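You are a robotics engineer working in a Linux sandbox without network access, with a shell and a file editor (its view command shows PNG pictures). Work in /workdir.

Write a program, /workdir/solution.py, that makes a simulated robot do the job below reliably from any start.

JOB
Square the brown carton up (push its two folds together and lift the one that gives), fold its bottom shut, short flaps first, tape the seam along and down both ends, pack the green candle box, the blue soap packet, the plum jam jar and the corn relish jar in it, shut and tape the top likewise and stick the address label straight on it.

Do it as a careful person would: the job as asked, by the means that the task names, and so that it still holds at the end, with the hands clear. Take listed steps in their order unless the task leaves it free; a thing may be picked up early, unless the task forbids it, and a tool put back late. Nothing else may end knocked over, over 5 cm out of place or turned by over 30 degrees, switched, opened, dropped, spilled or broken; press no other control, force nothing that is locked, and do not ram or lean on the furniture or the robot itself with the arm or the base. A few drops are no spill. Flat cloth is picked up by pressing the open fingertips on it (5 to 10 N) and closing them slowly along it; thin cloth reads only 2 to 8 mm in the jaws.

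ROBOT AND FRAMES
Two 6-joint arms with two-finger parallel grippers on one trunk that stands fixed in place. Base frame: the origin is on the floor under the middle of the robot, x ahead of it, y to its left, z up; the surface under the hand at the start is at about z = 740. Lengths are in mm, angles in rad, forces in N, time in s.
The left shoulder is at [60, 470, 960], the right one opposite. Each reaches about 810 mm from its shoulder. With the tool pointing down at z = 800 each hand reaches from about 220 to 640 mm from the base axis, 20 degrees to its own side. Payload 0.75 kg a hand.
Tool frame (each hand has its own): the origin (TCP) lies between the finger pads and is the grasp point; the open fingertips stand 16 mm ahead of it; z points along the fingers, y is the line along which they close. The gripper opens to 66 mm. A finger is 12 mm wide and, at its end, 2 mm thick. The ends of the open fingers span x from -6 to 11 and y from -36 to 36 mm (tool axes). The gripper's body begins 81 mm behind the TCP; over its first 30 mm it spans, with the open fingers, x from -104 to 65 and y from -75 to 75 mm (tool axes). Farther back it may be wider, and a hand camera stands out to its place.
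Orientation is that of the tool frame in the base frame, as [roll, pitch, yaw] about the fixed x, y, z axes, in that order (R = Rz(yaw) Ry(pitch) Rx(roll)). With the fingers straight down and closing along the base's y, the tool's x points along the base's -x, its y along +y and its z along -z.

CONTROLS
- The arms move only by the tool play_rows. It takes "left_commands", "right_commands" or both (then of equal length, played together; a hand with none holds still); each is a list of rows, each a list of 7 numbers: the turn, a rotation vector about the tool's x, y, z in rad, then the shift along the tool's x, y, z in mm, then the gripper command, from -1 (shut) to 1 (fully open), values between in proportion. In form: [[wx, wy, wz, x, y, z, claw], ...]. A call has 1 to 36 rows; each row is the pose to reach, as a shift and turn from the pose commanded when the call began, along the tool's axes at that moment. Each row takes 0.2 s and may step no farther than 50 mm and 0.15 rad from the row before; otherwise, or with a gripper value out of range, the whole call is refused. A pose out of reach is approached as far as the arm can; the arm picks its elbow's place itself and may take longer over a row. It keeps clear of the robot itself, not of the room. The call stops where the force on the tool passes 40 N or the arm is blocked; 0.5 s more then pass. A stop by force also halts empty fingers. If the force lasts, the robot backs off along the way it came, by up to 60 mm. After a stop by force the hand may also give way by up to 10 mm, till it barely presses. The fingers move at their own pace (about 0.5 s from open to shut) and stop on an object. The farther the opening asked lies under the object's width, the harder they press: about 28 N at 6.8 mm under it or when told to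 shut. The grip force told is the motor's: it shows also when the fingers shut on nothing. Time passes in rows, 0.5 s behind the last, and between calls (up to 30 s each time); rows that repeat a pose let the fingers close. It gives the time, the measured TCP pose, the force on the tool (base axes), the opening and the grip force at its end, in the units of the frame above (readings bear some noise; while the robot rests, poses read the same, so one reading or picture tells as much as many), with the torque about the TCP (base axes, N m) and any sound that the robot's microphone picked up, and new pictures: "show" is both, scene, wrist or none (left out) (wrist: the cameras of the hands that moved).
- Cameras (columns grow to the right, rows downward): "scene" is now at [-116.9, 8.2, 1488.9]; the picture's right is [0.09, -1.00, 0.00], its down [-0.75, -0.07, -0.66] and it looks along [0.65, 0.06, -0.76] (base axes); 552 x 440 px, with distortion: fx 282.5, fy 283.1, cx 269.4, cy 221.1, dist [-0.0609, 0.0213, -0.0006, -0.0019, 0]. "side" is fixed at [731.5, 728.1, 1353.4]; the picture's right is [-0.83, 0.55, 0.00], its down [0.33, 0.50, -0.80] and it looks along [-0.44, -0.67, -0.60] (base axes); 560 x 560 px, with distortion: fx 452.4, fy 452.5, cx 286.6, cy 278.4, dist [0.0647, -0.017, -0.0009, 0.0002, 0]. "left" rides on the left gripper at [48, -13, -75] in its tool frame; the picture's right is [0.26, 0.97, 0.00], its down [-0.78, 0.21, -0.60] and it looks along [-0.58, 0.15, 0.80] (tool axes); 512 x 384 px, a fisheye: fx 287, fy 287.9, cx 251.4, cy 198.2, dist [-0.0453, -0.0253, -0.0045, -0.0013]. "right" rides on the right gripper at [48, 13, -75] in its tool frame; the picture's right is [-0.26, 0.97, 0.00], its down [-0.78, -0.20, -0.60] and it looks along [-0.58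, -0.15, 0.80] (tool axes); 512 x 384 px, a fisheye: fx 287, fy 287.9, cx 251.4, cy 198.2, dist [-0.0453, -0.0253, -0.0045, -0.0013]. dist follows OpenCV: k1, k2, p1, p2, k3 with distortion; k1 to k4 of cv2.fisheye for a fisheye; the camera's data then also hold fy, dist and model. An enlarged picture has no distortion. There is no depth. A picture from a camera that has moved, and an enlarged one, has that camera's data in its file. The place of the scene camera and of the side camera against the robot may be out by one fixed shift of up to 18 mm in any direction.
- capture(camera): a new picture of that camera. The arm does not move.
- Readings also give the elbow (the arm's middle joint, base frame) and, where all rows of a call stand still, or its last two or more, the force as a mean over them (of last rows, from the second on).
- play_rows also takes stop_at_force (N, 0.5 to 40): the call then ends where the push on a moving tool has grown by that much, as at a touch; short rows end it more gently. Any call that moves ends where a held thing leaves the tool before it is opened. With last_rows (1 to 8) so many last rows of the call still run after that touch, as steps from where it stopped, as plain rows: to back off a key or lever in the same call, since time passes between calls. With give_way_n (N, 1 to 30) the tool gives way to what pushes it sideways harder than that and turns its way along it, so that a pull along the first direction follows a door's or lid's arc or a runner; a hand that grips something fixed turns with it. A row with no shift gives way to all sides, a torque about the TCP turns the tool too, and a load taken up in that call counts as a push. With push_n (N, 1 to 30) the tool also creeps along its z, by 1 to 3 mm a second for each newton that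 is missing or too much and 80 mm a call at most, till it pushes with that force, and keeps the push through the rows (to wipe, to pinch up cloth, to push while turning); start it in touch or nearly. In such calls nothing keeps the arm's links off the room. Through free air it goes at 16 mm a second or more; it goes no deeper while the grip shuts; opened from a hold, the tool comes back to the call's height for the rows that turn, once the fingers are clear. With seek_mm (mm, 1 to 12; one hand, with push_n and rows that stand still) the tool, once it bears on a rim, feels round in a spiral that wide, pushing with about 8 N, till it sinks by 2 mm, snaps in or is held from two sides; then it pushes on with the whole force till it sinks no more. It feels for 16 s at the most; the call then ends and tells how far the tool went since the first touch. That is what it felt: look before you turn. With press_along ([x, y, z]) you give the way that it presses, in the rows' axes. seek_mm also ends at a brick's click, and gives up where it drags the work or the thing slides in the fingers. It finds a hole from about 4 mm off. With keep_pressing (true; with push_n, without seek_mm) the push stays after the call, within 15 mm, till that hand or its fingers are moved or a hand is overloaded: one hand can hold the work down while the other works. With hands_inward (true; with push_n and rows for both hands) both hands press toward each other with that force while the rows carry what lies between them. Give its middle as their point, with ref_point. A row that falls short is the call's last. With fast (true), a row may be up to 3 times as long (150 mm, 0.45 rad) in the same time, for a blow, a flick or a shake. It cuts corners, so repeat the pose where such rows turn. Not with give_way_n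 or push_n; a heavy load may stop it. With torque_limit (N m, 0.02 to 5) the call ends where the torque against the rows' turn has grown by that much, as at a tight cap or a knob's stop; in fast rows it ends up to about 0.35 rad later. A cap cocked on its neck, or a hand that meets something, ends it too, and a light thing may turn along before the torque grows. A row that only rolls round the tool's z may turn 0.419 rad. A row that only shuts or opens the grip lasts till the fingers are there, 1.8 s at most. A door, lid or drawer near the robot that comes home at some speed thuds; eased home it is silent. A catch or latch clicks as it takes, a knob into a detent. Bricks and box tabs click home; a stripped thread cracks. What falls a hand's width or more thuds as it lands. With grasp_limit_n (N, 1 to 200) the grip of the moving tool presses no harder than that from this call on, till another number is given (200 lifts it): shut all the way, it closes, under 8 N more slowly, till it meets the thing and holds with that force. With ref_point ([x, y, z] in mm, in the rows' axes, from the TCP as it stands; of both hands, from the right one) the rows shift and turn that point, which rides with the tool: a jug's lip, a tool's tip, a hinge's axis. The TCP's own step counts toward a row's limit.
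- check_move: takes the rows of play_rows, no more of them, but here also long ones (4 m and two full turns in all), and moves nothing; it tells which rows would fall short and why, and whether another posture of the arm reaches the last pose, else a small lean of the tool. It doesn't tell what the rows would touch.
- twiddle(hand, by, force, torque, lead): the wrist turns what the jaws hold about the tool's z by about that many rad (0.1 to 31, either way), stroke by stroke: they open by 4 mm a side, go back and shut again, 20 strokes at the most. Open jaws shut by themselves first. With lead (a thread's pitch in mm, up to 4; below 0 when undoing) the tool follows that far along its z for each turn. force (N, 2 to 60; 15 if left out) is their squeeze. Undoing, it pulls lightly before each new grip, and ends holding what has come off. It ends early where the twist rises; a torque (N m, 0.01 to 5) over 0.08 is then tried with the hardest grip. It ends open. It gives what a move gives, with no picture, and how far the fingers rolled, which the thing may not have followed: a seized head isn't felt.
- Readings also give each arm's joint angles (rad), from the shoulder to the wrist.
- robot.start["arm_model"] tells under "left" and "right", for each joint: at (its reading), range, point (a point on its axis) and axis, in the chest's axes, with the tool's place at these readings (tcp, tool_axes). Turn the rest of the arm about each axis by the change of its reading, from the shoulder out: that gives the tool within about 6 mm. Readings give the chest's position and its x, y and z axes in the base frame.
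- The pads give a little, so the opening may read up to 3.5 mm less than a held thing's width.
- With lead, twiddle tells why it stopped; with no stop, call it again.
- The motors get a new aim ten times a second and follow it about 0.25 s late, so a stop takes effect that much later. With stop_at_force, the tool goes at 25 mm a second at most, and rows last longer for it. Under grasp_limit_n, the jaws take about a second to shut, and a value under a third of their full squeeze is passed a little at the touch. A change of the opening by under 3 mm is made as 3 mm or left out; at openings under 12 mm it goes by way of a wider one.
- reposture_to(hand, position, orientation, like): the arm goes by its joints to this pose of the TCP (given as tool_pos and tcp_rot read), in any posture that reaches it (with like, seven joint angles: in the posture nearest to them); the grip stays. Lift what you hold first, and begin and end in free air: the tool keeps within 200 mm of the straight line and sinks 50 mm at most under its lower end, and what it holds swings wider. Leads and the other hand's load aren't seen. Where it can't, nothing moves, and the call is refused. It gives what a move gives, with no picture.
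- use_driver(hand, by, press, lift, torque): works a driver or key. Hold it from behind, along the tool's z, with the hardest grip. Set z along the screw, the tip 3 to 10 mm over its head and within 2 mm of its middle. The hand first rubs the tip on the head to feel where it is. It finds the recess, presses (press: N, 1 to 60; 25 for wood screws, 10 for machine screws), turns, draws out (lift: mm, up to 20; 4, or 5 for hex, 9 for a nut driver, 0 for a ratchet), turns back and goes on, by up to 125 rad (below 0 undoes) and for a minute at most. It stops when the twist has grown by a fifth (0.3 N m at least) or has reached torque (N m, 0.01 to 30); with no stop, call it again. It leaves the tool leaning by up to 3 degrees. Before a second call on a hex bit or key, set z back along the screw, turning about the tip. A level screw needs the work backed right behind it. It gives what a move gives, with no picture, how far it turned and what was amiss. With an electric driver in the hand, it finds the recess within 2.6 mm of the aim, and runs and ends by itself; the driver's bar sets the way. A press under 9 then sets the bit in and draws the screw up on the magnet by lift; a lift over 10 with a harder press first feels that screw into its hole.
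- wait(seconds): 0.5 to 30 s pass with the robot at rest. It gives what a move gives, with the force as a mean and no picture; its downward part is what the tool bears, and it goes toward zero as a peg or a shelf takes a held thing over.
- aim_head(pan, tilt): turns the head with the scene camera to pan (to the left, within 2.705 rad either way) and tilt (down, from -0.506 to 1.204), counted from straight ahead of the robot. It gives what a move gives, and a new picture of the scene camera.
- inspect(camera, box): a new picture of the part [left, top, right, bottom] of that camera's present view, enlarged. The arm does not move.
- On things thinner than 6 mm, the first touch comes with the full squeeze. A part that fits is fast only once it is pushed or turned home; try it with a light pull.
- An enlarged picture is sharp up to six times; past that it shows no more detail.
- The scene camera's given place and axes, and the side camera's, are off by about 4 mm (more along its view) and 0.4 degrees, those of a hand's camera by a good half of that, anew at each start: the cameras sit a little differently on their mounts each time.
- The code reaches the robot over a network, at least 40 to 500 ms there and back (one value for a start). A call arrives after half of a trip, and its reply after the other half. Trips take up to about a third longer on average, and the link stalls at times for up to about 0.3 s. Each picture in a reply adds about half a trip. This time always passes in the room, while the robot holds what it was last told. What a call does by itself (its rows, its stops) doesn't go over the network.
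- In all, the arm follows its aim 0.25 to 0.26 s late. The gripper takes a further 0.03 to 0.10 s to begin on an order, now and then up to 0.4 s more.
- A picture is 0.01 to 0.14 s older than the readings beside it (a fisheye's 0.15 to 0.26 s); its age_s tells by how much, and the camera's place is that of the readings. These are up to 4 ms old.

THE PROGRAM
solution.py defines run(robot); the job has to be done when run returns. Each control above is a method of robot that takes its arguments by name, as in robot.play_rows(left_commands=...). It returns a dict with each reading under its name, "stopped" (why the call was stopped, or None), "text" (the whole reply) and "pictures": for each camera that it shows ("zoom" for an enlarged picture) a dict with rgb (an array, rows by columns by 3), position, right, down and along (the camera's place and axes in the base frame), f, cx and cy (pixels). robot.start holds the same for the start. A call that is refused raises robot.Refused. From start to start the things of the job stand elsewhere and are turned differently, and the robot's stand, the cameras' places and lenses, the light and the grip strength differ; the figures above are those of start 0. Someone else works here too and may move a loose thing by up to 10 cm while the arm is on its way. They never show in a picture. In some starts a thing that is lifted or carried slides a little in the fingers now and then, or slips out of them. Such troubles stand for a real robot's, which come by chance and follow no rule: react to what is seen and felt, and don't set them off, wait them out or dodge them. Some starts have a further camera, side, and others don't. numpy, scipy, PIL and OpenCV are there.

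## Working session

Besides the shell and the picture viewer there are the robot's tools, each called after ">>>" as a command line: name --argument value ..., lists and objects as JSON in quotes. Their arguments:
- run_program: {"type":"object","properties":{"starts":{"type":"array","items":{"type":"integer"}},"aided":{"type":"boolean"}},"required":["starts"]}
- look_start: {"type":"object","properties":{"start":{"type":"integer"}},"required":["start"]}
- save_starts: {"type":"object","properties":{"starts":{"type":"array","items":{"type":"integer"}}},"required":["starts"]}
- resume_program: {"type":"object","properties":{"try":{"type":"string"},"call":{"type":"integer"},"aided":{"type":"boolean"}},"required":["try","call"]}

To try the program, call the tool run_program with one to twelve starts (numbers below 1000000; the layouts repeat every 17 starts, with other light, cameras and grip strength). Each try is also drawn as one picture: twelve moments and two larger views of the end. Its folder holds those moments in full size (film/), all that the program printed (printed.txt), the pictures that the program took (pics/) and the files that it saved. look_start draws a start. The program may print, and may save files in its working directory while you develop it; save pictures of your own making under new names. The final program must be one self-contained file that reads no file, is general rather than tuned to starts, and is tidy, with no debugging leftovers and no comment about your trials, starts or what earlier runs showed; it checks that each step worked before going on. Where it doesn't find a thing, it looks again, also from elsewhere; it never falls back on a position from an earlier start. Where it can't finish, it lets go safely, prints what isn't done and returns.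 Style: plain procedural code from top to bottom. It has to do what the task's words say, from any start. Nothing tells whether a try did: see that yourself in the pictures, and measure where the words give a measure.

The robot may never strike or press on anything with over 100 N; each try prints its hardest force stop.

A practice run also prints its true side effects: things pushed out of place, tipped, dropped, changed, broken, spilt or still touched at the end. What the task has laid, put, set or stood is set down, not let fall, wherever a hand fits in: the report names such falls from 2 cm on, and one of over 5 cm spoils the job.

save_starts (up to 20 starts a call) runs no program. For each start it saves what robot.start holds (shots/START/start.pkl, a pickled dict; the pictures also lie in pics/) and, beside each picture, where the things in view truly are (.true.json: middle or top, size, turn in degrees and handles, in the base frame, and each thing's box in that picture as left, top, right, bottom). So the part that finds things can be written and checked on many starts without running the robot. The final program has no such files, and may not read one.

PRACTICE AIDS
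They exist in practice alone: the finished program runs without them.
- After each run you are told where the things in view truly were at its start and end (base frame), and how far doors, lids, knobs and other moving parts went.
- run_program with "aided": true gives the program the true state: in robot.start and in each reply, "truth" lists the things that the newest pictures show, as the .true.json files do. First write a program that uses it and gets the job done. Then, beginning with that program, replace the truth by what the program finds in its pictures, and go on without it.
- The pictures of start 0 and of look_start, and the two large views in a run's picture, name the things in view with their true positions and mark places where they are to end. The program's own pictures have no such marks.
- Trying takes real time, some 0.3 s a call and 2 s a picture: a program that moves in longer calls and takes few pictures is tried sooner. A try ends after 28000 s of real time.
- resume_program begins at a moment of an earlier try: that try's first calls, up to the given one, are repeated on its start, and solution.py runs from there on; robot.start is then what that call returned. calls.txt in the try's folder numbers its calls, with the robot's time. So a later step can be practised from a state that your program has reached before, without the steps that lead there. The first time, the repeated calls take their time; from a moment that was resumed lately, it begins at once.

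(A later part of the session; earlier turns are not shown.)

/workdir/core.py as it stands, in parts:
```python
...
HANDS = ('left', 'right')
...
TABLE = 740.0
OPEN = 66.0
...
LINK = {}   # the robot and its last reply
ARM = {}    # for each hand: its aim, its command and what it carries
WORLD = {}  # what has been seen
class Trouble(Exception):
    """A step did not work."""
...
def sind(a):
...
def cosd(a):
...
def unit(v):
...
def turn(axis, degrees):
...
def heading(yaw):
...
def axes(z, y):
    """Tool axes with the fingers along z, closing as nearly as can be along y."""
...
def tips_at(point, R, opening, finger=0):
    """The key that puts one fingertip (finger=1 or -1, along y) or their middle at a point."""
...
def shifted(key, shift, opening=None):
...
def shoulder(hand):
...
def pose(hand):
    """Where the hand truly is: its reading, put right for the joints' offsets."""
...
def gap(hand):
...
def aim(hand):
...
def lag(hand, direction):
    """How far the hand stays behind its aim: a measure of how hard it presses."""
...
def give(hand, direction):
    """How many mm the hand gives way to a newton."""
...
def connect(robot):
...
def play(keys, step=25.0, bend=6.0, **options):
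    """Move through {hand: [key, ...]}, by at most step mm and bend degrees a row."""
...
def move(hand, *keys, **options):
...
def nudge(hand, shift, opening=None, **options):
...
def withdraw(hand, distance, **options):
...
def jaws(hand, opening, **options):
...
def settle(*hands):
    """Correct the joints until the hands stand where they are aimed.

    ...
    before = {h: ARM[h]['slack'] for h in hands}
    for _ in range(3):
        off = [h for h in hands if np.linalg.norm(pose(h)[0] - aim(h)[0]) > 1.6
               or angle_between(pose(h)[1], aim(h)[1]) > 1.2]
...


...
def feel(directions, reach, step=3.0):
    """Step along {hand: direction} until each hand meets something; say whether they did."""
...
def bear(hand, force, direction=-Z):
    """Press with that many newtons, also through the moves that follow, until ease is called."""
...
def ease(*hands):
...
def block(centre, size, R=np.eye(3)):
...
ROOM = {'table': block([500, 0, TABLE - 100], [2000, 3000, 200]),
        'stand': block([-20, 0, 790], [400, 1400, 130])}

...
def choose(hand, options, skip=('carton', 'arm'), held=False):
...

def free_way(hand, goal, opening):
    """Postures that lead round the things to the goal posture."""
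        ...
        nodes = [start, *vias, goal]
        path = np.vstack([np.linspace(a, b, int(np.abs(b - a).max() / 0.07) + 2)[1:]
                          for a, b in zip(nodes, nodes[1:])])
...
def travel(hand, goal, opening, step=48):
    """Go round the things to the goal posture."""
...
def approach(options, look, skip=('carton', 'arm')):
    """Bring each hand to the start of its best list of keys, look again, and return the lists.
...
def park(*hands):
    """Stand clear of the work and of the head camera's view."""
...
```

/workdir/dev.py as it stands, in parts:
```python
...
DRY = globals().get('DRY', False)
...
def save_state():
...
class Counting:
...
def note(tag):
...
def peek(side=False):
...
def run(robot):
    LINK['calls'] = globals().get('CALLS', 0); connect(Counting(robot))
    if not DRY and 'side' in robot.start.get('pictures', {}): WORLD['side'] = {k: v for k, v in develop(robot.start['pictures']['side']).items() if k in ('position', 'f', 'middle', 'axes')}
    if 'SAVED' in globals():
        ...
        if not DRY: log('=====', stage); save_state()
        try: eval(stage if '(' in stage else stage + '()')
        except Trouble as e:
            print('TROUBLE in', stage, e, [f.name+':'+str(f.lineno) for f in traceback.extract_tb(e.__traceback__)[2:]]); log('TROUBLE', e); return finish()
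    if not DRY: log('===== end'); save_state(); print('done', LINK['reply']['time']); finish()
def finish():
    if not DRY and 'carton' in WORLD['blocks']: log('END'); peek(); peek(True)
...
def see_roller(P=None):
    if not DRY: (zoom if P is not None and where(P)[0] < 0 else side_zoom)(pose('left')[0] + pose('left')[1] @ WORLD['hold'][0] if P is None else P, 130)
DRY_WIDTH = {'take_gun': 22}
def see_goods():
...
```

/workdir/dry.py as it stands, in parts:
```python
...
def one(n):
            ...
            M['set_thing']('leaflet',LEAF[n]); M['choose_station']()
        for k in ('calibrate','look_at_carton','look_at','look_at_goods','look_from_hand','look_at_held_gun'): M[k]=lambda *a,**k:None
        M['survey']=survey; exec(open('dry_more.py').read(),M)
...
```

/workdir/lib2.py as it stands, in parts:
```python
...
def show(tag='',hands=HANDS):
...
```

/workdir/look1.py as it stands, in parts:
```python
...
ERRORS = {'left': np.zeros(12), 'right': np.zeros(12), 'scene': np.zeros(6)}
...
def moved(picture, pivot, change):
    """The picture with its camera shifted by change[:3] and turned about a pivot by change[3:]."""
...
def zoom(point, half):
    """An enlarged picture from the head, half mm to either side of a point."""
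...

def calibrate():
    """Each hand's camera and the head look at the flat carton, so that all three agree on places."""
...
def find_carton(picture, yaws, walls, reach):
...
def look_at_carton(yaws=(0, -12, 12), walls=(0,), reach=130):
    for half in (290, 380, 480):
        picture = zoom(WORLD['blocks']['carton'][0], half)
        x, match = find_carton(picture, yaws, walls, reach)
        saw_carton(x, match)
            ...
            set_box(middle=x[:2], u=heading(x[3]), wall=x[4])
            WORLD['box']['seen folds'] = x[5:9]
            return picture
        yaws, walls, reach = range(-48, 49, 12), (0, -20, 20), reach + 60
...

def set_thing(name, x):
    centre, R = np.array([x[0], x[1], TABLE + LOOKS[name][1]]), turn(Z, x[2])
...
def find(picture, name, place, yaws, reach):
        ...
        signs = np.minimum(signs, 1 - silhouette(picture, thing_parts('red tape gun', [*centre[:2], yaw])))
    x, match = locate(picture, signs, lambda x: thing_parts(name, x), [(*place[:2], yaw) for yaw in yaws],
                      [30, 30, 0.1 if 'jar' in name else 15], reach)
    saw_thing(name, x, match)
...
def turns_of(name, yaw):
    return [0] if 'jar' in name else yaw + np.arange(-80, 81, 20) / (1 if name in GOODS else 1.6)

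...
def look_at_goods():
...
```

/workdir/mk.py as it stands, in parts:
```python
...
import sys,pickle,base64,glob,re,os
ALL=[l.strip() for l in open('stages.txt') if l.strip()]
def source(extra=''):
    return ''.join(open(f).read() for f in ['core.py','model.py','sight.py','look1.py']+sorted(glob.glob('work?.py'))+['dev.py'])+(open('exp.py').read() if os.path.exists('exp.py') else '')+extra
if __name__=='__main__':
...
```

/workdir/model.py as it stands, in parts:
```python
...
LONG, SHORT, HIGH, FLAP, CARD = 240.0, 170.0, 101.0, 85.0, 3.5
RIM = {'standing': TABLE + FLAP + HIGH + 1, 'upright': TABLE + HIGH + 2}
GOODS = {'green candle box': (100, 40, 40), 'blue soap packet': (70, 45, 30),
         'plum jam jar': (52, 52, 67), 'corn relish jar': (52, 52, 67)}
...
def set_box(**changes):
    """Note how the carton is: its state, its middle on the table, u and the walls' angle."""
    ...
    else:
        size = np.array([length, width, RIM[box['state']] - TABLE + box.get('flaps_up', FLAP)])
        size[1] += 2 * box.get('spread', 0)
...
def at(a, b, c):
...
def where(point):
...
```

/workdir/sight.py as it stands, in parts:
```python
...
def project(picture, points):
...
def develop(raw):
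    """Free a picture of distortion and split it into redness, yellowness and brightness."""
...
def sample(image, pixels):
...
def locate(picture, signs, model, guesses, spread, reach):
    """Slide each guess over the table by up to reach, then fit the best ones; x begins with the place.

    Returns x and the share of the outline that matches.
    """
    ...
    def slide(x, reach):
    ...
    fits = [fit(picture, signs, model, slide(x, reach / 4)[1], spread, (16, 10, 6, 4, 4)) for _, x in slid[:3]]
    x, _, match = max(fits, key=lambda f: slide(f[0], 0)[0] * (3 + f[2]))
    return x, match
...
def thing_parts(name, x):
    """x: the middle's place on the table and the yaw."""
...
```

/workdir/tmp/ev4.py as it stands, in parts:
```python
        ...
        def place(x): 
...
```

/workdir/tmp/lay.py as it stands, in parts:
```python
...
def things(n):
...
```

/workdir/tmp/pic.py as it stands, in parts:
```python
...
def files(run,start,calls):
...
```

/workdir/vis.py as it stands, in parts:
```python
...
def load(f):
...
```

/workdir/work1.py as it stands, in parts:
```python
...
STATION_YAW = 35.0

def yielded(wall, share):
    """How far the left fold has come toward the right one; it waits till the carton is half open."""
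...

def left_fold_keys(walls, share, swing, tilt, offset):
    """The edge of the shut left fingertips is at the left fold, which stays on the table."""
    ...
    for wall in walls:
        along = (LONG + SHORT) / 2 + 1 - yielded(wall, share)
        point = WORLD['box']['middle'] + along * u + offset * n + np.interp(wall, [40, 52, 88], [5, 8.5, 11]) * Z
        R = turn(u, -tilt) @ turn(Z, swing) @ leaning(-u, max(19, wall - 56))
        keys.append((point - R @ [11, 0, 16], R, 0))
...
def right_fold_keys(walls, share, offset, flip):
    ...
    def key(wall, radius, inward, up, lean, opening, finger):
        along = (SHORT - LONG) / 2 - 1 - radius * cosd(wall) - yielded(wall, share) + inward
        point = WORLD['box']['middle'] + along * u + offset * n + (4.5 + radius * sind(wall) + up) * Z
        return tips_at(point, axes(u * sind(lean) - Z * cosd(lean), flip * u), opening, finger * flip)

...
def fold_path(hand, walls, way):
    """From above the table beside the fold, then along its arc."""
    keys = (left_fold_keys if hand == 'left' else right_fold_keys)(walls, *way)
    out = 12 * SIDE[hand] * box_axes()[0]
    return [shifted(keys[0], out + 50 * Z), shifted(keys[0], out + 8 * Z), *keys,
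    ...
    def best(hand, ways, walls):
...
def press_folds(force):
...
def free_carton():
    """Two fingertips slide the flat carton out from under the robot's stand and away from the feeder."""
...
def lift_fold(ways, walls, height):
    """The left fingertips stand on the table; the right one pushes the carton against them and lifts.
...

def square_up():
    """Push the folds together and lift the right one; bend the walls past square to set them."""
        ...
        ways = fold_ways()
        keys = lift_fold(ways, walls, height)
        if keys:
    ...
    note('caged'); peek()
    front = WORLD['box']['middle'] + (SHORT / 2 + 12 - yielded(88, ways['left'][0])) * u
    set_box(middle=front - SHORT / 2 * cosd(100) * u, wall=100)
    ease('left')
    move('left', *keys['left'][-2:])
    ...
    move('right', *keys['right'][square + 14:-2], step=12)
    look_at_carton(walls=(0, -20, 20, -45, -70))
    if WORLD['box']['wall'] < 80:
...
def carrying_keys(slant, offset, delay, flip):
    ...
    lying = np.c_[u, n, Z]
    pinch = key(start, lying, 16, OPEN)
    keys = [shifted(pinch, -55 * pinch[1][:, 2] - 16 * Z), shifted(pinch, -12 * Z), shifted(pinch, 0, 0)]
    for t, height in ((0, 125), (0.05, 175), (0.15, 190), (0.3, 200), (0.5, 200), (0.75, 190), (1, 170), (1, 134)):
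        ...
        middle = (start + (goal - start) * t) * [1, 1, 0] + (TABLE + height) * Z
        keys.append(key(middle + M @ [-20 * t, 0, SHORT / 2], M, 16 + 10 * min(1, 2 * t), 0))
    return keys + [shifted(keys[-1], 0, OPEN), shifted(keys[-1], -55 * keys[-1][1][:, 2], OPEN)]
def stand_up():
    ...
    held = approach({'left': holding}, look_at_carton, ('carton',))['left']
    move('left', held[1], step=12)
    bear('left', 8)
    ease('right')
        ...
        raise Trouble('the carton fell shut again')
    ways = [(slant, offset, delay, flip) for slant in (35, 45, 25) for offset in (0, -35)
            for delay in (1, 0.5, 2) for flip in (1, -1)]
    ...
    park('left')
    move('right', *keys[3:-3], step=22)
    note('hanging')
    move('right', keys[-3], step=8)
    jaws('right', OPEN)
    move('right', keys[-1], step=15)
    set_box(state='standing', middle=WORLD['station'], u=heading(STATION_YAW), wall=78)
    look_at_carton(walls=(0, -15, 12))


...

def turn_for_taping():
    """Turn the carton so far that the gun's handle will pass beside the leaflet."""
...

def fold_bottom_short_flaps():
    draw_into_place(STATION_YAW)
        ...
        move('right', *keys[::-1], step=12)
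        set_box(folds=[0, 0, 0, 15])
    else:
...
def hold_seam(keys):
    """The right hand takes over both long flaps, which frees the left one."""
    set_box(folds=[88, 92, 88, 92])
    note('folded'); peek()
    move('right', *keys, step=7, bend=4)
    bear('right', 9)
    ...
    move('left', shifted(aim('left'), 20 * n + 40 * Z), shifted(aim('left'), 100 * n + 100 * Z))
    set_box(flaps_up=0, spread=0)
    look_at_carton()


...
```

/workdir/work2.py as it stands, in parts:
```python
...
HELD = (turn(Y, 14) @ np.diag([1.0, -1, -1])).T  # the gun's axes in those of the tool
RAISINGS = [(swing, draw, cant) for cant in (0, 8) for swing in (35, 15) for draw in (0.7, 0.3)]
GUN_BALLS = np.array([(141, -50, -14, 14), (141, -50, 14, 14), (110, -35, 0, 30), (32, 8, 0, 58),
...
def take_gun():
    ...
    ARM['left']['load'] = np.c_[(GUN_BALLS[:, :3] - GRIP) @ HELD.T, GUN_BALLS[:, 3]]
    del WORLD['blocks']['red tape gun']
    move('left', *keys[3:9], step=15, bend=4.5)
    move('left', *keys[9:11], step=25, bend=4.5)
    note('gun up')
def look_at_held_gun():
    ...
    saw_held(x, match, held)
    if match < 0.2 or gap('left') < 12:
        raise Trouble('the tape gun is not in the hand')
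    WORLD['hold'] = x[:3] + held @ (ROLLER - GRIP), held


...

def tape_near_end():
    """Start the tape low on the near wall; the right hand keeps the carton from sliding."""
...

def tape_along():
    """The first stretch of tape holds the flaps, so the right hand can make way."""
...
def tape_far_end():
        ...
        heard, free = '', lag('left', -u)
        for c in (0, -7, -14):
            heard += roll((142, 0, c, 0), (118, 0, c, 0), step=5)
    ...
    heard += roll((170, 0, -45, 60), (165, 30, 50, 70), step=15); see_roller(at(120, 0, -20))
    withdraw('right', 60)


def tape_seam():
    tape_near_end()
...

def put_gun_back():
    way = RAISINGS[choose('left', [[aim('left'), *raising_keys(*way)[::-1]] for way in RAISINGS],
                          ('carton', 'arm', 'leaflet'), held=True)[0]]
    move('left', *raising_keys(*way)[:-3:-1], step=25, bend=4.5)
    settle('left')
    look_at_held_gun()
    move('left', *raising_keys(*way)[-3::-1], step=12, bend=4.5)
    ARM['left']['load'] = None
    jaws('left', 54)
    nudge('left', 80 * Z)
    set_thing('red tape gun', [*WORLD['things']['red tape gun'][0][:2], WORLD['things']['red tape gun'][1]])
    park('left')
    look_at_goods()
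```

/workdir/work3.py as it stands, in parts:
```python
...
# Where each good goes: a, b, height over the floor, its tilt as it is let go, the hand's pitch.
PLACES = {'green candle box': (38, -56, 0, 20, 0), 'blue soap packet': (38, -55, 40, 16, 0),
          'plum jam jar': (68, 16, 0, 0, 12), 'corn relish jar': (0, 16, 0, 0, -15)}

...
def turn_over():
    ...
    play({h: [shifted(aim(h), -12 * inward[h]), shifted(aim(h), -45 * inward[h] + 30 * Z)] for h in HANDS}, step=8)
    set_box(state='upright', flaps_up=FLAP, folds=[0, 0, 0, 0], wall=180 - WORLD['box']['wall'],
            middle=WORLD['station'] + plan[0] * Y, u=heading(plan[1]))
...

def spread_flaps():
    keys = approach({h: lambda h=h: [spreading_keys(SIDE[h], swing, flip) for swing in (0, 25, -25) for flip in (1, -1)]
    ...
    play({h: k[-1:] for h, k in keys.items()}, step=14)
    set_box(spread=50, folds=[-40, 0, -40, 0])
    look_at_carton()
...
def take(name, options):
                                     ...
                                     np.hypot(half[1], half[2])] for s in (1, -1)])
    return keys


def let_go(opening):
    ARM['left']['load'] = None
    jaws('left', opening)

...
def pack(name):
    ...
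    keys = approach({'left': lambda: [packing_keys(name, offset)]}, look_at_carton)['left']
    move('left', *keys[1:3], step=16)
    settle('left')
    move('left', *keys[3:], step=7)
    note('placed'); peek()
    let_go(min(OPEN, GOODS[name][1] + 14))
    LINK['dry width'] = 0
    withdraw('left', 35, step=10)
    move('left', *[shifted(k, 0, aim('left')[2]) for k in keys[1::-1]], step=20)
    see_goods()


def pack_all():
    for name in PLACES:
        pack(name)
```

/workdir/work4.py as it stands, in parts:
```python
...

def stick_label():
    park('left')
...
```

```bash
cd /workdir && export OMP_NUM_THREADS=1 && python3 - <<'E'
def edit(f,*pairs):
    s=open(f).read()
    for a,b in zip(pairs[::2],pairs[1::2]):
        if isinstance(a,tuple):
            i=s.index(a[0]); j=s.index(a[1],i) if a[1] else len(s); s=s[:i]+b+s[j:]
        else:
            assert s.count(a)==1,(f,a,s.count(a)); s=s.replace(a,b)
    open(f,'w').write(s)
open('tmp/ed.py','w').write('''def edit(f,*pairs):
    """edit(file, old, new, ...); old may be (start, end) markers"""
    s=open(f).read()
    for a,b in zip(pairs[::2],pairs[1::2]):
        if isinstance(a,tuple):
            i=s.index(a[0]); j=s.index(a[1],i) if a[1] else len(s); s=s[:i]+b+s[j:]
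        else:
            assert s.count(a)==1,(f,a,s.count(a)); s=s.replace(a,b)
    open(f,'w').write(s)
''')
edit('core.py',
"block([-20, 0, 790], [400, 1400, 130])","block([-5, 0, 790], [400, 1400, 116])",
"def free_way(hand, goal, opening):",'''def joint_line(a, b):
    """Postures from a to b; while the wrist is nearly straight, it is the only joint to move."""
    nodes = [a, b]
    if a[4] * b[4] < 0 or abs(a[4]) < 0.1:
        q = a if abs(a[4]) < 0.25 else a + (b - a) * a[4] / (a[4] - b[4])
        nodes[1:1] = [np.r_[q[:4], np.clip(end[4], -0.25, 0.25), q[5]] for end in (a, b)]
    return np.vstack([np.linspace(p, q, int(np.abs(q - p).max() / 0.07) + 2)[1:] for p, q in zip(nodes, nodes[1:])])


def free_way(hand, goal, opening):''',
("        path = np.vstack([np.linspace(a, b, int","        need = "),"        path = np.vstack([joint_line(a, b) for a, b in zip(nodes, nodes[1:])])\n",
"    for _ in range(3):\n        path = free_way","    for _ in range(5):\n        path = free_way")
edit('model.py',
("        size = np.array([length, width, RIM","    WORLD['blocks']['carton']"),
'''        folds = np.array(box['folds'])
        size = np.array([length, width - 2 * FLAP * min(0, *sind(folds)),
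                         RIM[box['state']] - TABLE + FLAP * max(0, *cosd(folds))])
''')
edit('sight.py',
"    Returns x and the share of the outline that matches.","    Returns x, the share of the outline that matches, and marks that grow with the area that does.",
("    x, _, match = max(fits","\n\n# ---"),
"    return max(((x, match, slide(x, 0)[0] * (3 + match)) for x, _, match in fits), key=lambda f: f[2])\n")
edit('look1.py',
"x, match = find_carton(picture, yaws, walls, reach)","x, match, _ = find_carton(picture, yaws, walls, reach)",
"            WORLD['box']['seen folds'] = x[5:9]\n","",
"    x, match = locate(picture, signs, lambda x: thing_parts(name, x), [(*place[:2], yaw) for yaw in yaws],\n                      [30",
"    x, match, _ = locate(picture, signs, lambda x: thing_parts(name, x), [(*place[:2], yaw) for yaw in yaws],\n                         [30",
"def set_thing(name, x):",'''def likeliest(picture, changes, yaws=(0,)):
    """Of some changes that may have come over the carton, the one that a picture bears out best."""
    before, marks = WORLD['box'], []
    for change in changes:
        WORLD['box'] = {**before, **change}
        marks.append(find_carton(picture, yaws, (0,), 30 * len(yaws))[2])
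    WORLD['box'] = before
    log('   marks', np.round(marks))
    return changes[int(np.argmax(marks))]


def set_thing(name, x):''',
"yaw + np.arange(-80, 81, 20) / (1 if name in GOODS else 1.6)","yaw + np.arange(-80, 81, 16) / (1.6 if name in ('leaflet', 'address label') else 1)",
)
edit('work1.py',
("def yielded(wall, share):","def left_fold_keys"),'''def left_fold(wall, share):
    """Where the left fold is; once the carton is half open, it comes that share of the way to the right one."""
    box = WORLD['box']
    come = share * SHORT * np.diff(np.interp([box['wall'], wall], [48, 88], [0, 1]))[0]
    return box['middle'] + ((LONG + SHORT * cosd(box['wall'])) / 2 - come) * box['u']


''',
("        along = (LONG + SHORT) / 2 + 1 - yielded","        R = turn(u, -tilt)"),
"        point = left_fold(wall, share) + u + offset * n + np.interp(wall, [40, 52, 88], [5, 8.5, 11]) * Z\n",
("        along = (SHORT - LONG) / 2 - 1","        return tips_at(point, axes(u"),
'''        along = inward - LONG - 1 - radius * cosd(wall)
        point = left_fold(wall, share) + along * u + offset * n + (4.5 + radius * sind(wall) + up) * Z
''',
"    keys = (left_fold_keys if hand == 'left' else right_fold_keys)(walls, *way)\n",
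"    keys = (left_fold_keys if hand == 'left' else right_fold_keys)(np.maximum(walls, WORLD['box']['wall']), *way)\n",
"def square_up():",'''def catch_fold(ways, walls):
    """Take both folds of a carton that has sunk back half way."""
    keys = approach({h: lambda h=h: [fold_path(h, walls[h], ways[h])] for h in HANDS}, look_at_carton)
    play({h: k[1:2] for h, k in keys.items()}, step=20)
    feel({'left': -Z}, 39)
    keys['left'] = [shifted(key, (pose('left')[0] - keys['left'][2][0] + 4) * Z) for key in keys['left']]
    play({h: k[2:3] for h, k in keys.items()}, step=6)
    press_folds(8)
    play({h: k[2:9] for h, k in keys.items()}, step=12)
    return {h: k[2:] for h, k in keys.items()}


def square_up():''',
"keys = lift_fold(ways, walls, height)","keys = lift_fold(ways, walls, height) if WORLD['box']['wall'] < 8 else catch_fold(ways, walls)",
("    front = WORLD['box']['middle'] + (SHORT / 2 + 12","    ease('left')"),
"    set_box(middle=left_fold(88, ways['left'][0]) - (LONG / 2 - 12 + SHORT / 2 * cosd(112)) * u, wall=112)\n",
"look_at_carton(walls=(0, -20, 20, -45, -70))","look_at_carton(walls=(0, -20, 20, -45, -70))",
"pinch = key(start, lying, 16, OPEN)","pinch = key(start, lying, 22, OPEN)",
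"- 16 * Z), shifted(pinch, -12 * Z)","- 20 * Z), shifted(pinch, -10 * Z)",
"16 + 10 * min(1, 2 * t)","22 + 4 * min(1, 2 * t)",
("    move('left', held[1], step=12)\n","    ways = [(slant"),'''    ARM['left']['force'] = -5 * Z
    move('left', held[1], step=12)
    note('left holds')
    ease('right')
    nudge('right', 45 * Z - 15 * WORLD['box']['u'], step=12)
    look_at_carton(walls=(0, -25, -60))
    if WORLD['box']['wall'] > 125:
        nudge('left', SHORT * (sind(122) - sind(WORLD['box']['wall'])) * Z, step=6)
        look_at_carton(walls=(0, -25, -60))
    if WORLD['box']['wall'] < 75:
        raise Trouble('the carton fell shut again')
''',
"    move('right', *keys[3:-3], step=22)\n","    WORLD['doubts'].append({'state': 'standing', 'middle': WORLD['station'], 'u': heading(STATION_YAW), 'wall': 82})\n    move('right', *keys[3:-3], step=22)\n",
"    note('hanging')\n","    if gap('right') < 1:\n        raise Trouble('the carton slipped out of the fingers')\n",
"    set_box(state='standing', middle=WORLD['station'], u=heading(STATION_YAW), wall=78)\n    look_at_carton(walls=(0, -15, 12))\n",
'''    set_box(**WORLD['doubts'][-1])
    look_at_carton(walls=(0, -15, 12))


def open_carton():
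    if WORLD['box']['state'] == 'lying':
        WORLD['doubts'] = [{'state': 'lying', 'u': WORLD['box']['u'], 'wall': wall} for wall in (2.2, 25, 45, 115)]
        clear_goods()
        if WORLD['box']['wall'] < 8:
            free_carton()
            clear_goods()
        if WORLD['box']['wall'] < 84:
            square_up()
        stand_up()
''',
"    set_box(flaps_up=0, spread=0)\n    look_at_carton()\n",
'''    if likeliest(look_at_carton(), [{}, {'folds': [45, 92, 88, 92]}]) or lag('right', -Z) > 32:
        raise Trouble('the long flaps are not held shut')
''',
"    set_box(folds=[88, 92, 88, 92])\n","    set_box(folds=[88, 92, 88, 92])\n    WORLD['doubts'] = [{'folds': [45, 92, 45, 92]}]\n",
)
edit('work2.py',
"for cant in (0, 8) for","for cant in (0, 8, 15) for",
"                return keys\n","                WORLD['held'] = name, keys\n                return keys\n",
"    del WORLD['blocks']['red tape gun']\n","    del WORLD['blocks']['red tape gun']\n    WORLD.setdefault('gun home', WORLD['things']['red tape gun'])\n",
"    if match < 0.2 or gap('left') < 12:\n        raise Trouble('the tape gun is not in the hand')\n    WORLD['hold'] = x[:3] + held @ (ROLLER - GRIP), held\n",
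"    if gap('left') < 12:\n        raise Trouble('the tape gun is not in the hand')\n    if match > 0.36:\n        WORLD['hold'] = x[:3] + held @ (ROLLER - GRIP), held\n",
("def tape_near_end","def tape_along"),'''def tab_end():
    """The top's tape ends above where the bottom's comes up."""
    return -55 if WORLD['box']['state'] == 'standing' else -39


def tape_near_end():
    """Start the tape low on the near wall; the right hand keeps the carton from sliding."""
    roll((40, 170, 50, 85), (-120, 120, 50, 90), (-165, 20, 25, 90), step=25)
    bear('right', 21)
    for twist in (16, 20, 24):
        aim_gun(-165, 0, -20, 87)
        roll((-158, 0, tab_end(), 87), (-140, 0, tab_end(), 87))
        if 'rip' in roll((-127, 0, tab_end(), 87, twist), (-127, 0, -27, 87, twist), step=4) or DRY:
            break
    else:
        raise Trouble('the tape does not stick to the near end')
    roll((-127, 0, -5, 87, twist), (-128, 0, 7, 87), (-116, 0, 24, 86), step=4)


''',
("        for c in (0, -7, -14):","    withdraw('right', 60)"),'''        for c in (-2, -9, -16, -23):
            heard += roll((142, 0, c, 0), (118, 0, c, 0), step=5)
            pressed = lag('left', -u) - free
            deep = 118 - np.clip(1.3 * (force * give('left', u) - pressed), 0, 14) * (pressed > 5)
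            heard += roll((deep, 0, c, 0), step=4)
            if c < -5 and pressed > 5:
                break
        heard += roll((deep, 0, -35, 0), (deep, 0, tab_end() - 2, 0), step=4); see_roller()
        if 'rip' in heard or DRY:
            break
        roll((150, 0, tab_end(), 0))
    else:
        raise Trouble('the tape does not stick to the far end')
    heard = roll((deep + 16, 0, tab_end() + 4, 30), (deep + 16, 0, tab_end() + 4, 62, -8), step=5)
    heard += roll((170, 0, tab_end(), 60), (165, 30, 50, 70), step=15); see_roller(at(120, 0, -20))
''',
("def tape_seam():",None),'''def put_gun_back():
    """A gun that lay at the end of the arm's reach is laid down a little nearer."""
    centre, yaw = WORLD['gun home']
    out = (centre - shoulder('left')) * [1, 1, 0]
    centre = centre - unit(out) * np.clip(np.linalg.norm(out) - 550, 5, 22)
    WORLD['things']['red tape gun'] = centre, yaw
    way = RAISINGS[choose('left', [[aim('left'), *raising_keys(*way)[::-1]] for way in RAISINGS],
                          ('carton', 'arm', 'leaflet'), held=True)[0]]
    move('left', *raising_keys(*way)[:-3:-1], step=25, bend=4.5)
    settle('left')
    look_at_held_gun()
    move('left', *raising_keys(*way)[-3::-1], step=12, bend=4.5)
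    let_go(54)
    nudge('left', 80 * Z)
    set_thing('red tape gun', [*centre[:2], yaw])
    park('left')


def seam_taped(picture):
    """Tape is redder than the card beside it, all along the seam."""
    def redness(across):
        points = np.array([[at(a, b, 1) for b in across] for a in np.linspace(-108, 108, 16)])
        return np.median(sample(picture['red'], project(picture, points)), 1)

    excess = redness(range(-14, 15, 4)) - np.median(redness([-60, -50, -40, 40, 50, 60]))
    log('   tape', (100 * excess).round())
    return excess.min() > max(0.03, np.median(excess) / 3)


def tape_seam():
    take_gun()
    tape_near_end()
    tape_along()
    tape_far_end()
    WORLD['taped'] = WORLD['box']['state']
    put_gun_back()
''')
edit('work3.py',
"set_box(state='upright', flaps_up=FLAP, folds","set_box(state='upright', folds",
"set_box(spread=50, folds","set_box(folds",
"    ARM['left']['load'] = None\n    jaws('left', opening)","    ARM['left']['load'] = WORLD['held'] = None\n    jaws('left', opening)",
("    move('left', *keys[1:3], step=16)","    let_go(min("),'''    try:
        move('left', *keys[1:3], step=16)
        settle('left')
        move('left', *keys[3:], step=7)
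    except Trouble as trouble:
        print(f'{name}: {trouble}')
    note('placed'); peek()
    if (pose('left')[0] - keys[-1][0])[2] > (14 if gap('left') > 20 else 60):
        raise Trouble(f'the {name} has not gone into its place')
''',
("\n\ndef pack_all",None),"")
open('work5.py','w').write('''

# ------------------------------------------------------------ the whole job

def set_down():
    """Put what the left hand holds back where it was taken."""
    name, keys = WORLD['held']
    try:
        if gap('left') > 12:
            if name in GOODS:
                nudge('left', max(0, keys[1][0][2] + 200 - aim('left')[0][2]) * Z)
                travel('left', choose('left', [keys[:2]])[1], 0)
                move('left', shifted(keys[1], Z, 0), step=12)
            else:
                a, b, c = where(pose('left')[0] + pose('left')[1] @ WORLD['hold'][0])
                nudge('left', 25 * np.sign(a) * WORLD['box']['u'] + 10 * Z)
                nudge('left', max(0, 50 - c) * Z)
                put_gun_back()
    finally:
        ARM['left']['load'] = WORLD['held'] = None
        set_thing(name, [*WORLD['things'][name][0][:2], WORLD['things'][name][1]])


def back_off(hand):
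    if aim(hand)[2] == 0 and gap(hand) > 1:
        jaws(hand, min(OPEN, gap(hand) + 25))
    withdraw(hand, 30, step=10)
    nudge(hand, 50 * Z, step=15)


def stand_back():
    """After a mishap, stop pressing, let go and take the hands clear, as far as that can be done."""
    ease(*HANDS)
    for act, *arguments in ((back_off, 'right'), *[(set_down,)] * bool(WORLD['held']), (back_off, 'left'),
                            (park, 'right'), (park, 'left')):
        try:
            act(*arguments)
        except Trouble as trouble:
            print(trouble)


def look_again():
    """Find the carton, in any of the states that a mishap may have left it in, and the loose things."""
    yaws = range(-45, 46, 15)
    set_box(**likeliest(zoom(WORLD['blocks']['carton'][0], 400), [{}, *WORLD['doubts']], yaws))
    look_at_carton(yaws, reach=200)
    look_at_goods()


def attempt(step, *arguments):
    """Each step can be begun again from what the cameras show."""
    WORLD['doubts'] = []
    for mishaps in range(4):
        try:
            if mishaps and 'station' in WORLD:
                look_again()
            return step(*arguments)
        except (Trouble, LINK['robot'].Refused) as trouble:
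            print(f'{step.__name__}: {trouble}'); log_trouble(trouble)
            stand_back()
    raise Trouble('given up')


def seal():
    """Shut the long flaps and tape them, unless that is done; then look at the tape."""
    if WORLD['taped'] != WORLD['box']['state']:
        if WORLD['box']['folds'][0] < 0:
            shut_top()
        else:
            fold_long_flaps()
        tape_seam()
    park('right')
    look_at_goods()
    if not DRY and not seam_taped(look_at_carton()):
        WORLD['taped'] = None
        raise Trouble('the tape does not cover the seam')


def turn_top_up():
    if WORLD['box']['state'] == 'standing':
        clear_goods()
        turn_over()


JOB = {'finding the things': [(survey,), (calibrate,)],
       'squaring the carton up': [(open_carton,)],
       'shutting and taping the bottom': [(fold_bottom_short_flaps,), (turn_for_taping,), (seal,)],
       'turning the carton over': [(turn_top_up,), (turn_for_taping,), (spread_flaps,)],
       **{f'packing the {name}': [(pack, name)] for name in PLACES},
       'shutting and taping the top': [(seal,)],
       'sticking the label on': [(stick_label,)]}


def run(robot):
    connect(robot)
    WORLD.update(blocks={}, things={}, held=None, taped=None)
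    for done, steps in enumerate(JOB.values()):
        try:
            for step in steps:
                attempt(*step)
        except Trouble:
            print('Not done:', ', '.join(list(JOB)[done:]))
            return
    print('The carton is packed, taped and labelled.')
''')
edit('dev.py',
"connect(Counting(robot))\n","connect(Counting(robot)); WORLD.update(blocks={}, things={}, held=None, taped=None, doubts=[])\n",
"        try: eval(stage if '(' in stage else stage + '()')\n","        try: eval(stage) if '(' in stage else attempt(*eval(stage.rstrip('2') + ','))\n",
"def finish():","""def log_trouble(e):
    t = ' '.join(f.name + ':' + str(f.lineno) for f in traceback.extract_tb(e.__traceback__)[1:]); log('TROUBLE', e, t)
    if DRY: print(t)
def _staged(name):
    f = globals()[name]
    def g(*a):
        LINK['stage'] = name
        if not DRY: log('=====', name + '()' + ' ' * (WORLD['box']['state'] == 'upright' and name not in ('shut_top', 'turn_over')) + '#' * (WORLD['box']['state'] == 'upright' and name not in ('shut_top', 'turn_over'))); save_state()
        return f(*a)
    globals()[name] = g
for _n in 'free_carton square_up stand_up fold_long_flaps shut_top take_gun tape_near_end tape_along tape_far_end put_gun_back turn_over'.split(): _staged(_n)
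def finish():""",
"DRY_WIDTH = {'take_gun': 22}","DRY_WIDTH = {'take_gun': 22}")
open('stages.txt','w').write("\n".join(['survey','calibrate','open_carton','fold_bottom_short_flaps','turn_for_taping','seal','turn_top_up','turn_for_taping2','spread_flaps']+[f"pack,'{n}'" for n in ('green candle box','blue soap packet','plum jam jar','corn relish jar')]+['seal2','stick_label'])+'\n')
edit('dry.py',"'look_at_held_gun')","'look_at_held_gun','likeliest')")
E
cat > tmp/tp.py <<'E'
"""offline: pictures of a run with the program's state at that time"""
import sys; sys.path.insert(0,'/workdir'); sys.path.insert(0,'/workdir/tmp')
import mk,glob,json,pickle,numpy as np,cv2
from pic import files
exec(compile(mk.source(),'sol','exec'))
def log(*a): print(*a)
def unpickle(f):
    f=open(f,'rb')
    while True:
        try: yield pickle.load(f)
        except EOFError: return
def shots(run,start):
    d=glob.glob(f'/workdir/runs/{run:03d}_start{start}')[0]
    for call,stage,truth,arms,box in unpickle(d+'/truth.pkl'):
        def get(call=call,box=box):
            f=files(run,start,[call])[0]; raw=json.load(open(f[:-3]+'json')); raw['rgb']=cv2.imread(f)[...,::-1].copy()
            from vis import load
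            p=develop(load(f) if 'position' not in raw else raw); WORLD.update(blocks={},things=dict(box['things']),box=dict(box)); ERRORS.update(box['errors'])
            return moved(p,p['position'],ERRORS['scene']) if 'zoom' in f else p
        yield call,stage,{t['name']:t for t in truth},box,get
E
cat > tmp/t1.py <<'E'
exec(open('/workdir/tmp/tp.py').read())
for run,s in ((89,21),(89,22),(89,23),(89,25),(84,1)):
    L=open(glob.glob(f'runs/{run:03d}_start{s}')[0]+'/log.txt').read().split('\n'); looks={int(l[1:].split()[0]) for l in L if ' look [' in l}
    S=[x for x in shots(run,s) if x[0] in looks]
    for st,k in (('fold_long_flaps',-1),('shut_top',-1)):
        x=[x for x in S if x[1]==st]
        if x: print(s,st[:4],end=''); likeliest(x[k][4](),[{}, {'folds': [45, 92, 88, 92]}])
    for st,k in (('fold_long_flaps',-1),('turn_over',0),('tape_seam()',-2)):
        x=[x for x in S if x[1]==st]
        if x: print(s,st[:4],end=''); seam_taped(x[k][4]())
E
python3 tmp/t1.py
```

```text
21 fold   marks [12979. 12304.]
21 fold   tape [  2.   2.   2.   2.   2.   2.   1.   1.  -3. -19. -13. -11.   1.   1.   1.   1.]
21 turn   tape [9. 8. 7. 5. 5. 4. 4. 3. 3. 3. 3. 3. 2. 2. 2. 3.]
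22 fold   marks [12513. 12497.]
22 shut   marks [10024.  9993.]
22 fold   tape [  3.   3.   3.   2.   1.   2.   1.  -2. -11. -19. -10. -11.   2.   2.   2.   0.]
22 turn   tape [11. 10.  9.  7.  7.  7.  6.  6.  5.  5.  4.  4.  5.  5.  5.  5.]
22 tape   tape [11. 10.  9.  8.  8.  8.  7.  6.  7.  8. 10. 14. 20. 21. 24. 25.]
23 fold   marks [13082. 12328.]
23 shut   marks [9682. 9746.]
23 fold   tape [  1.   2.   3.   3.   2.   2.   1.  -3. -10. -20. -13. -14.   1.   1.   1.   0.]
23 turn   tape [10.  9.  8.  5.  4.  4.  4.  5.  4.  3.  2.  2.  2.  3.  2.  1.]
23 tape   tape [13. 10.  8.  7.  6.  5.  5.  6.  7.  8. 10. 13. 19. 23. 25. 21.]
25 fold   marks [13007. 12386.]
25 shut   marks [9586. 9632.]
25 fold   tape [  2.   2.   2.   2.   2.   1.  -0.  -2.  -9. -19.  -8.  -9.   0.   0.   0.   1.]
25 turn   tape [16. 15. 14. 12. 12. 11. 10. 10.  9.  8.  7.  7.  7.  6.  5.  5.]
1 shut   marks [10019. 10006.]
1 turn   tape [14. 12. 10.  9.  8.  8.  7.  6.  5.  5.  4.  4.  3.  3.  3.  4.]
1 tape   tape [15. 13. 10.  9.  8.  8.  8.  8.  7.  8. 11. 15. 21. 25. 28. 26.]
```

```bash
cd /workdir && wc -l core.py model.py sight.py look1.py work1.py work2.py work3.py work4.py work5.py dev.py dry.py mk.py && cat stages.txt && cat work5.py && cat mk.py
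```

```text
   546 core.py
    58 model.py
   237 sight.py
   236 look1.py
   433 work1.py
   235 work2.py
   202 work3.py
    85 work4.py
   104 work5.py
   116 dev.py
    61 dry.py
    17 mk.py
  2330 total
survey
calibrate
open_carton
fold_bottom_short_flaps
turn_for_taping
seal
turn_top_up
turn_for_taping2
spread_flaps
pack,'green candle box'
pack,'blue soap packet'
pack,'plum jam jar'
pack,'corn relish jar'
seal2
stick_label


# ------------------------------------------------------------ the whole job

def set_down():
    """Put what the left hand holds back where it was taken."""
    name, keys = WORLD['held']
    try:
        if gap('left') > 12:
            if name in GOODS:
                nudge('left', max(0, keys[1][0][2] + 200 - aim('left')[0][2]) * Z)
                travel('left', choose('left', [keys[:2]])[1], 0)
                move('left', shifted(keys[1], Z, 0), step=12)
            else:
                a, b, c = where(pose('left')[0] + pose('left')[1] @ WORLD['hold'][0])
                nudge('left', 25 * np.sign(a) * WORLD['box']['u'] + 10 * Z)
                nudge('left', max(0, 50 - c) * Z)
                put_gun_back()
    finally:
        ARM['left']['load'] = WORLD['held'] = None
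        set_thing(name, [*WORLD['things'][name][0][:2], WORLD['things'][name][1]])


def back_off(hand):
    if aim(hand)[2] == 0 and gap(hand) > 1:
        jaws(hand, min(OPEN, gap(hand) + 25))
    withdraw(hand, 30, step=10)
    nudge(hand, 50 * Z, step=15)


def stand_back():
    """After a mishap, stop pressing, let go and take the hands clear, as far as that can be done."""
    ease(*HANDS)
    for act, *arguments in ((back_off, 'right'), *[(set_down,)] * bool(WORLD['held']), (back_off, 'left'),
                            (park, 'right'), (park, 'left')):
        try:
            act(*arguments)
        except Trouble as trouble:
            print(trouble)


def look_again():
    """Find the carton, in any of the states that a mishap may have left it in, and the loose things."""
    yaws = range(-45, 46, 15)
    set_box(**likeliest(zoom(WORLD['blocks']['carton'][0], 400), [{}, *WORLD['doubts']], yaws))
    look_at_carton(yaws, reach=200)
    look_at_goods()


def attempt(step, *arguments):
    """Each step can be begun again from what the cameras show."""
    WORLD['doubts'] = []
    for mishaps in range(4):
        try:
            if mishaps and 'station' in WORLD:
                look_again()
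            return step(*arguments)
        except (Trouble, LINK['robot'].Refused) as trouble:
            print(f'{step.__name__}: {trouble}'); log_trouble(trouble)
            stand_back()
    raise Trouble('given up')


def seal():
    """Shut the long flaps and tape them, unless that is done; then look at the tape."""
    if WORLD['taped'] != WORLD['box']['state']:
        if WORLD['box']['folds'][0] < 0:
            shut_top()
        else:
            fold_long_flaps()
        tape_seam()
    park('right')
    look_at_goods()
    if not DRY and not seam_taped(look_at_carton()):
        WORLD['taped'] = None
        raise Trouble('the tape does not cover the seam')


def turn_top_up():
    if WORLD['box']['state'] == 'standing':
        clear_goods()
        turn_over()


JOB = {'finding the things': [(survey,), (calibrate,)],
       'squaring the carton up': [(open_carton,)],
       'shutting and taping the bottom': [(fold_bottom_short_flaps,), (turn_for_taping,), (seal,)],
       'turning the carton over': [(turn_top_up,), (turn_for_taping,), (spread_flaps,)],
       **{f'packing the {name}': [(pack, name)] for name in PLACES},
       'shutting and taping the top': [(seal,)],
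       'sticking the label on': [(stick_label,)]}


def run(robot):
    connect(robot)
    WORLD.update(blocks={}, things={}, held=None, taped=None)
    for done, steps in enumerate(JOB.values()):
        try:
            for step in steps:
                attempt(*step)
        except Trouble:
            print('Not done:', ', '.join(list(JOB)[done:]))
            return
    print('The carton is packed, taped and labelled.')
"""mk.py FIRST LAST [TRY_FOLDER] : solution.py for the stages FIRST..LAST (resumed at FIRST from that try)"""
import sys,pickle,base64,glob,re,os
ALL=[l.strip() for l in open('stages.txt') if l.strip()]
def source(extra=''):
    return ''.join(open(f).read() for f in ['core.py','model.py','sight.py','look1.py']+sorted(glob.glob('work?.py'))+['dev.py'])+(open('exp.py').read() if os.path.exists('exp.py') else '')+extra
if __name__=='__main__':
    a,b=sys.argv[1:3]; i=ALL.index(a); stages=ALL[i:ALL.index(b)+1] if b in ALL else b.split(';')
    extra=f'\nSTAGES={stages!r}\n'
    if len(sys.argv)>3:
        d=glob.glob(f'runs/{int(sys.argv[3]):03d}_start'+(sys.argv[4] if len(sys.argv)>4 else '*'))[0]; marks=[l for l in open(d+'/log.txt') if '=====' in l]
        line=[l for l in marks if l.split('===== ')[1].strip()==a] or [marks[-1]]
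        call=int(line[0][1:].split()[0]); f=open(d+'/state.pkl','rb')
        while True:
            s=pickle.load(f)
            if s[0]==call: break
        extra+=f'CALLS={call}\nSAVED={base64.b64encode(s[1])!r}\n'; print('resume',os.path.basename(d),'call',call,line[0].strip())
    open('solution.py','w').write(source(extra))
```

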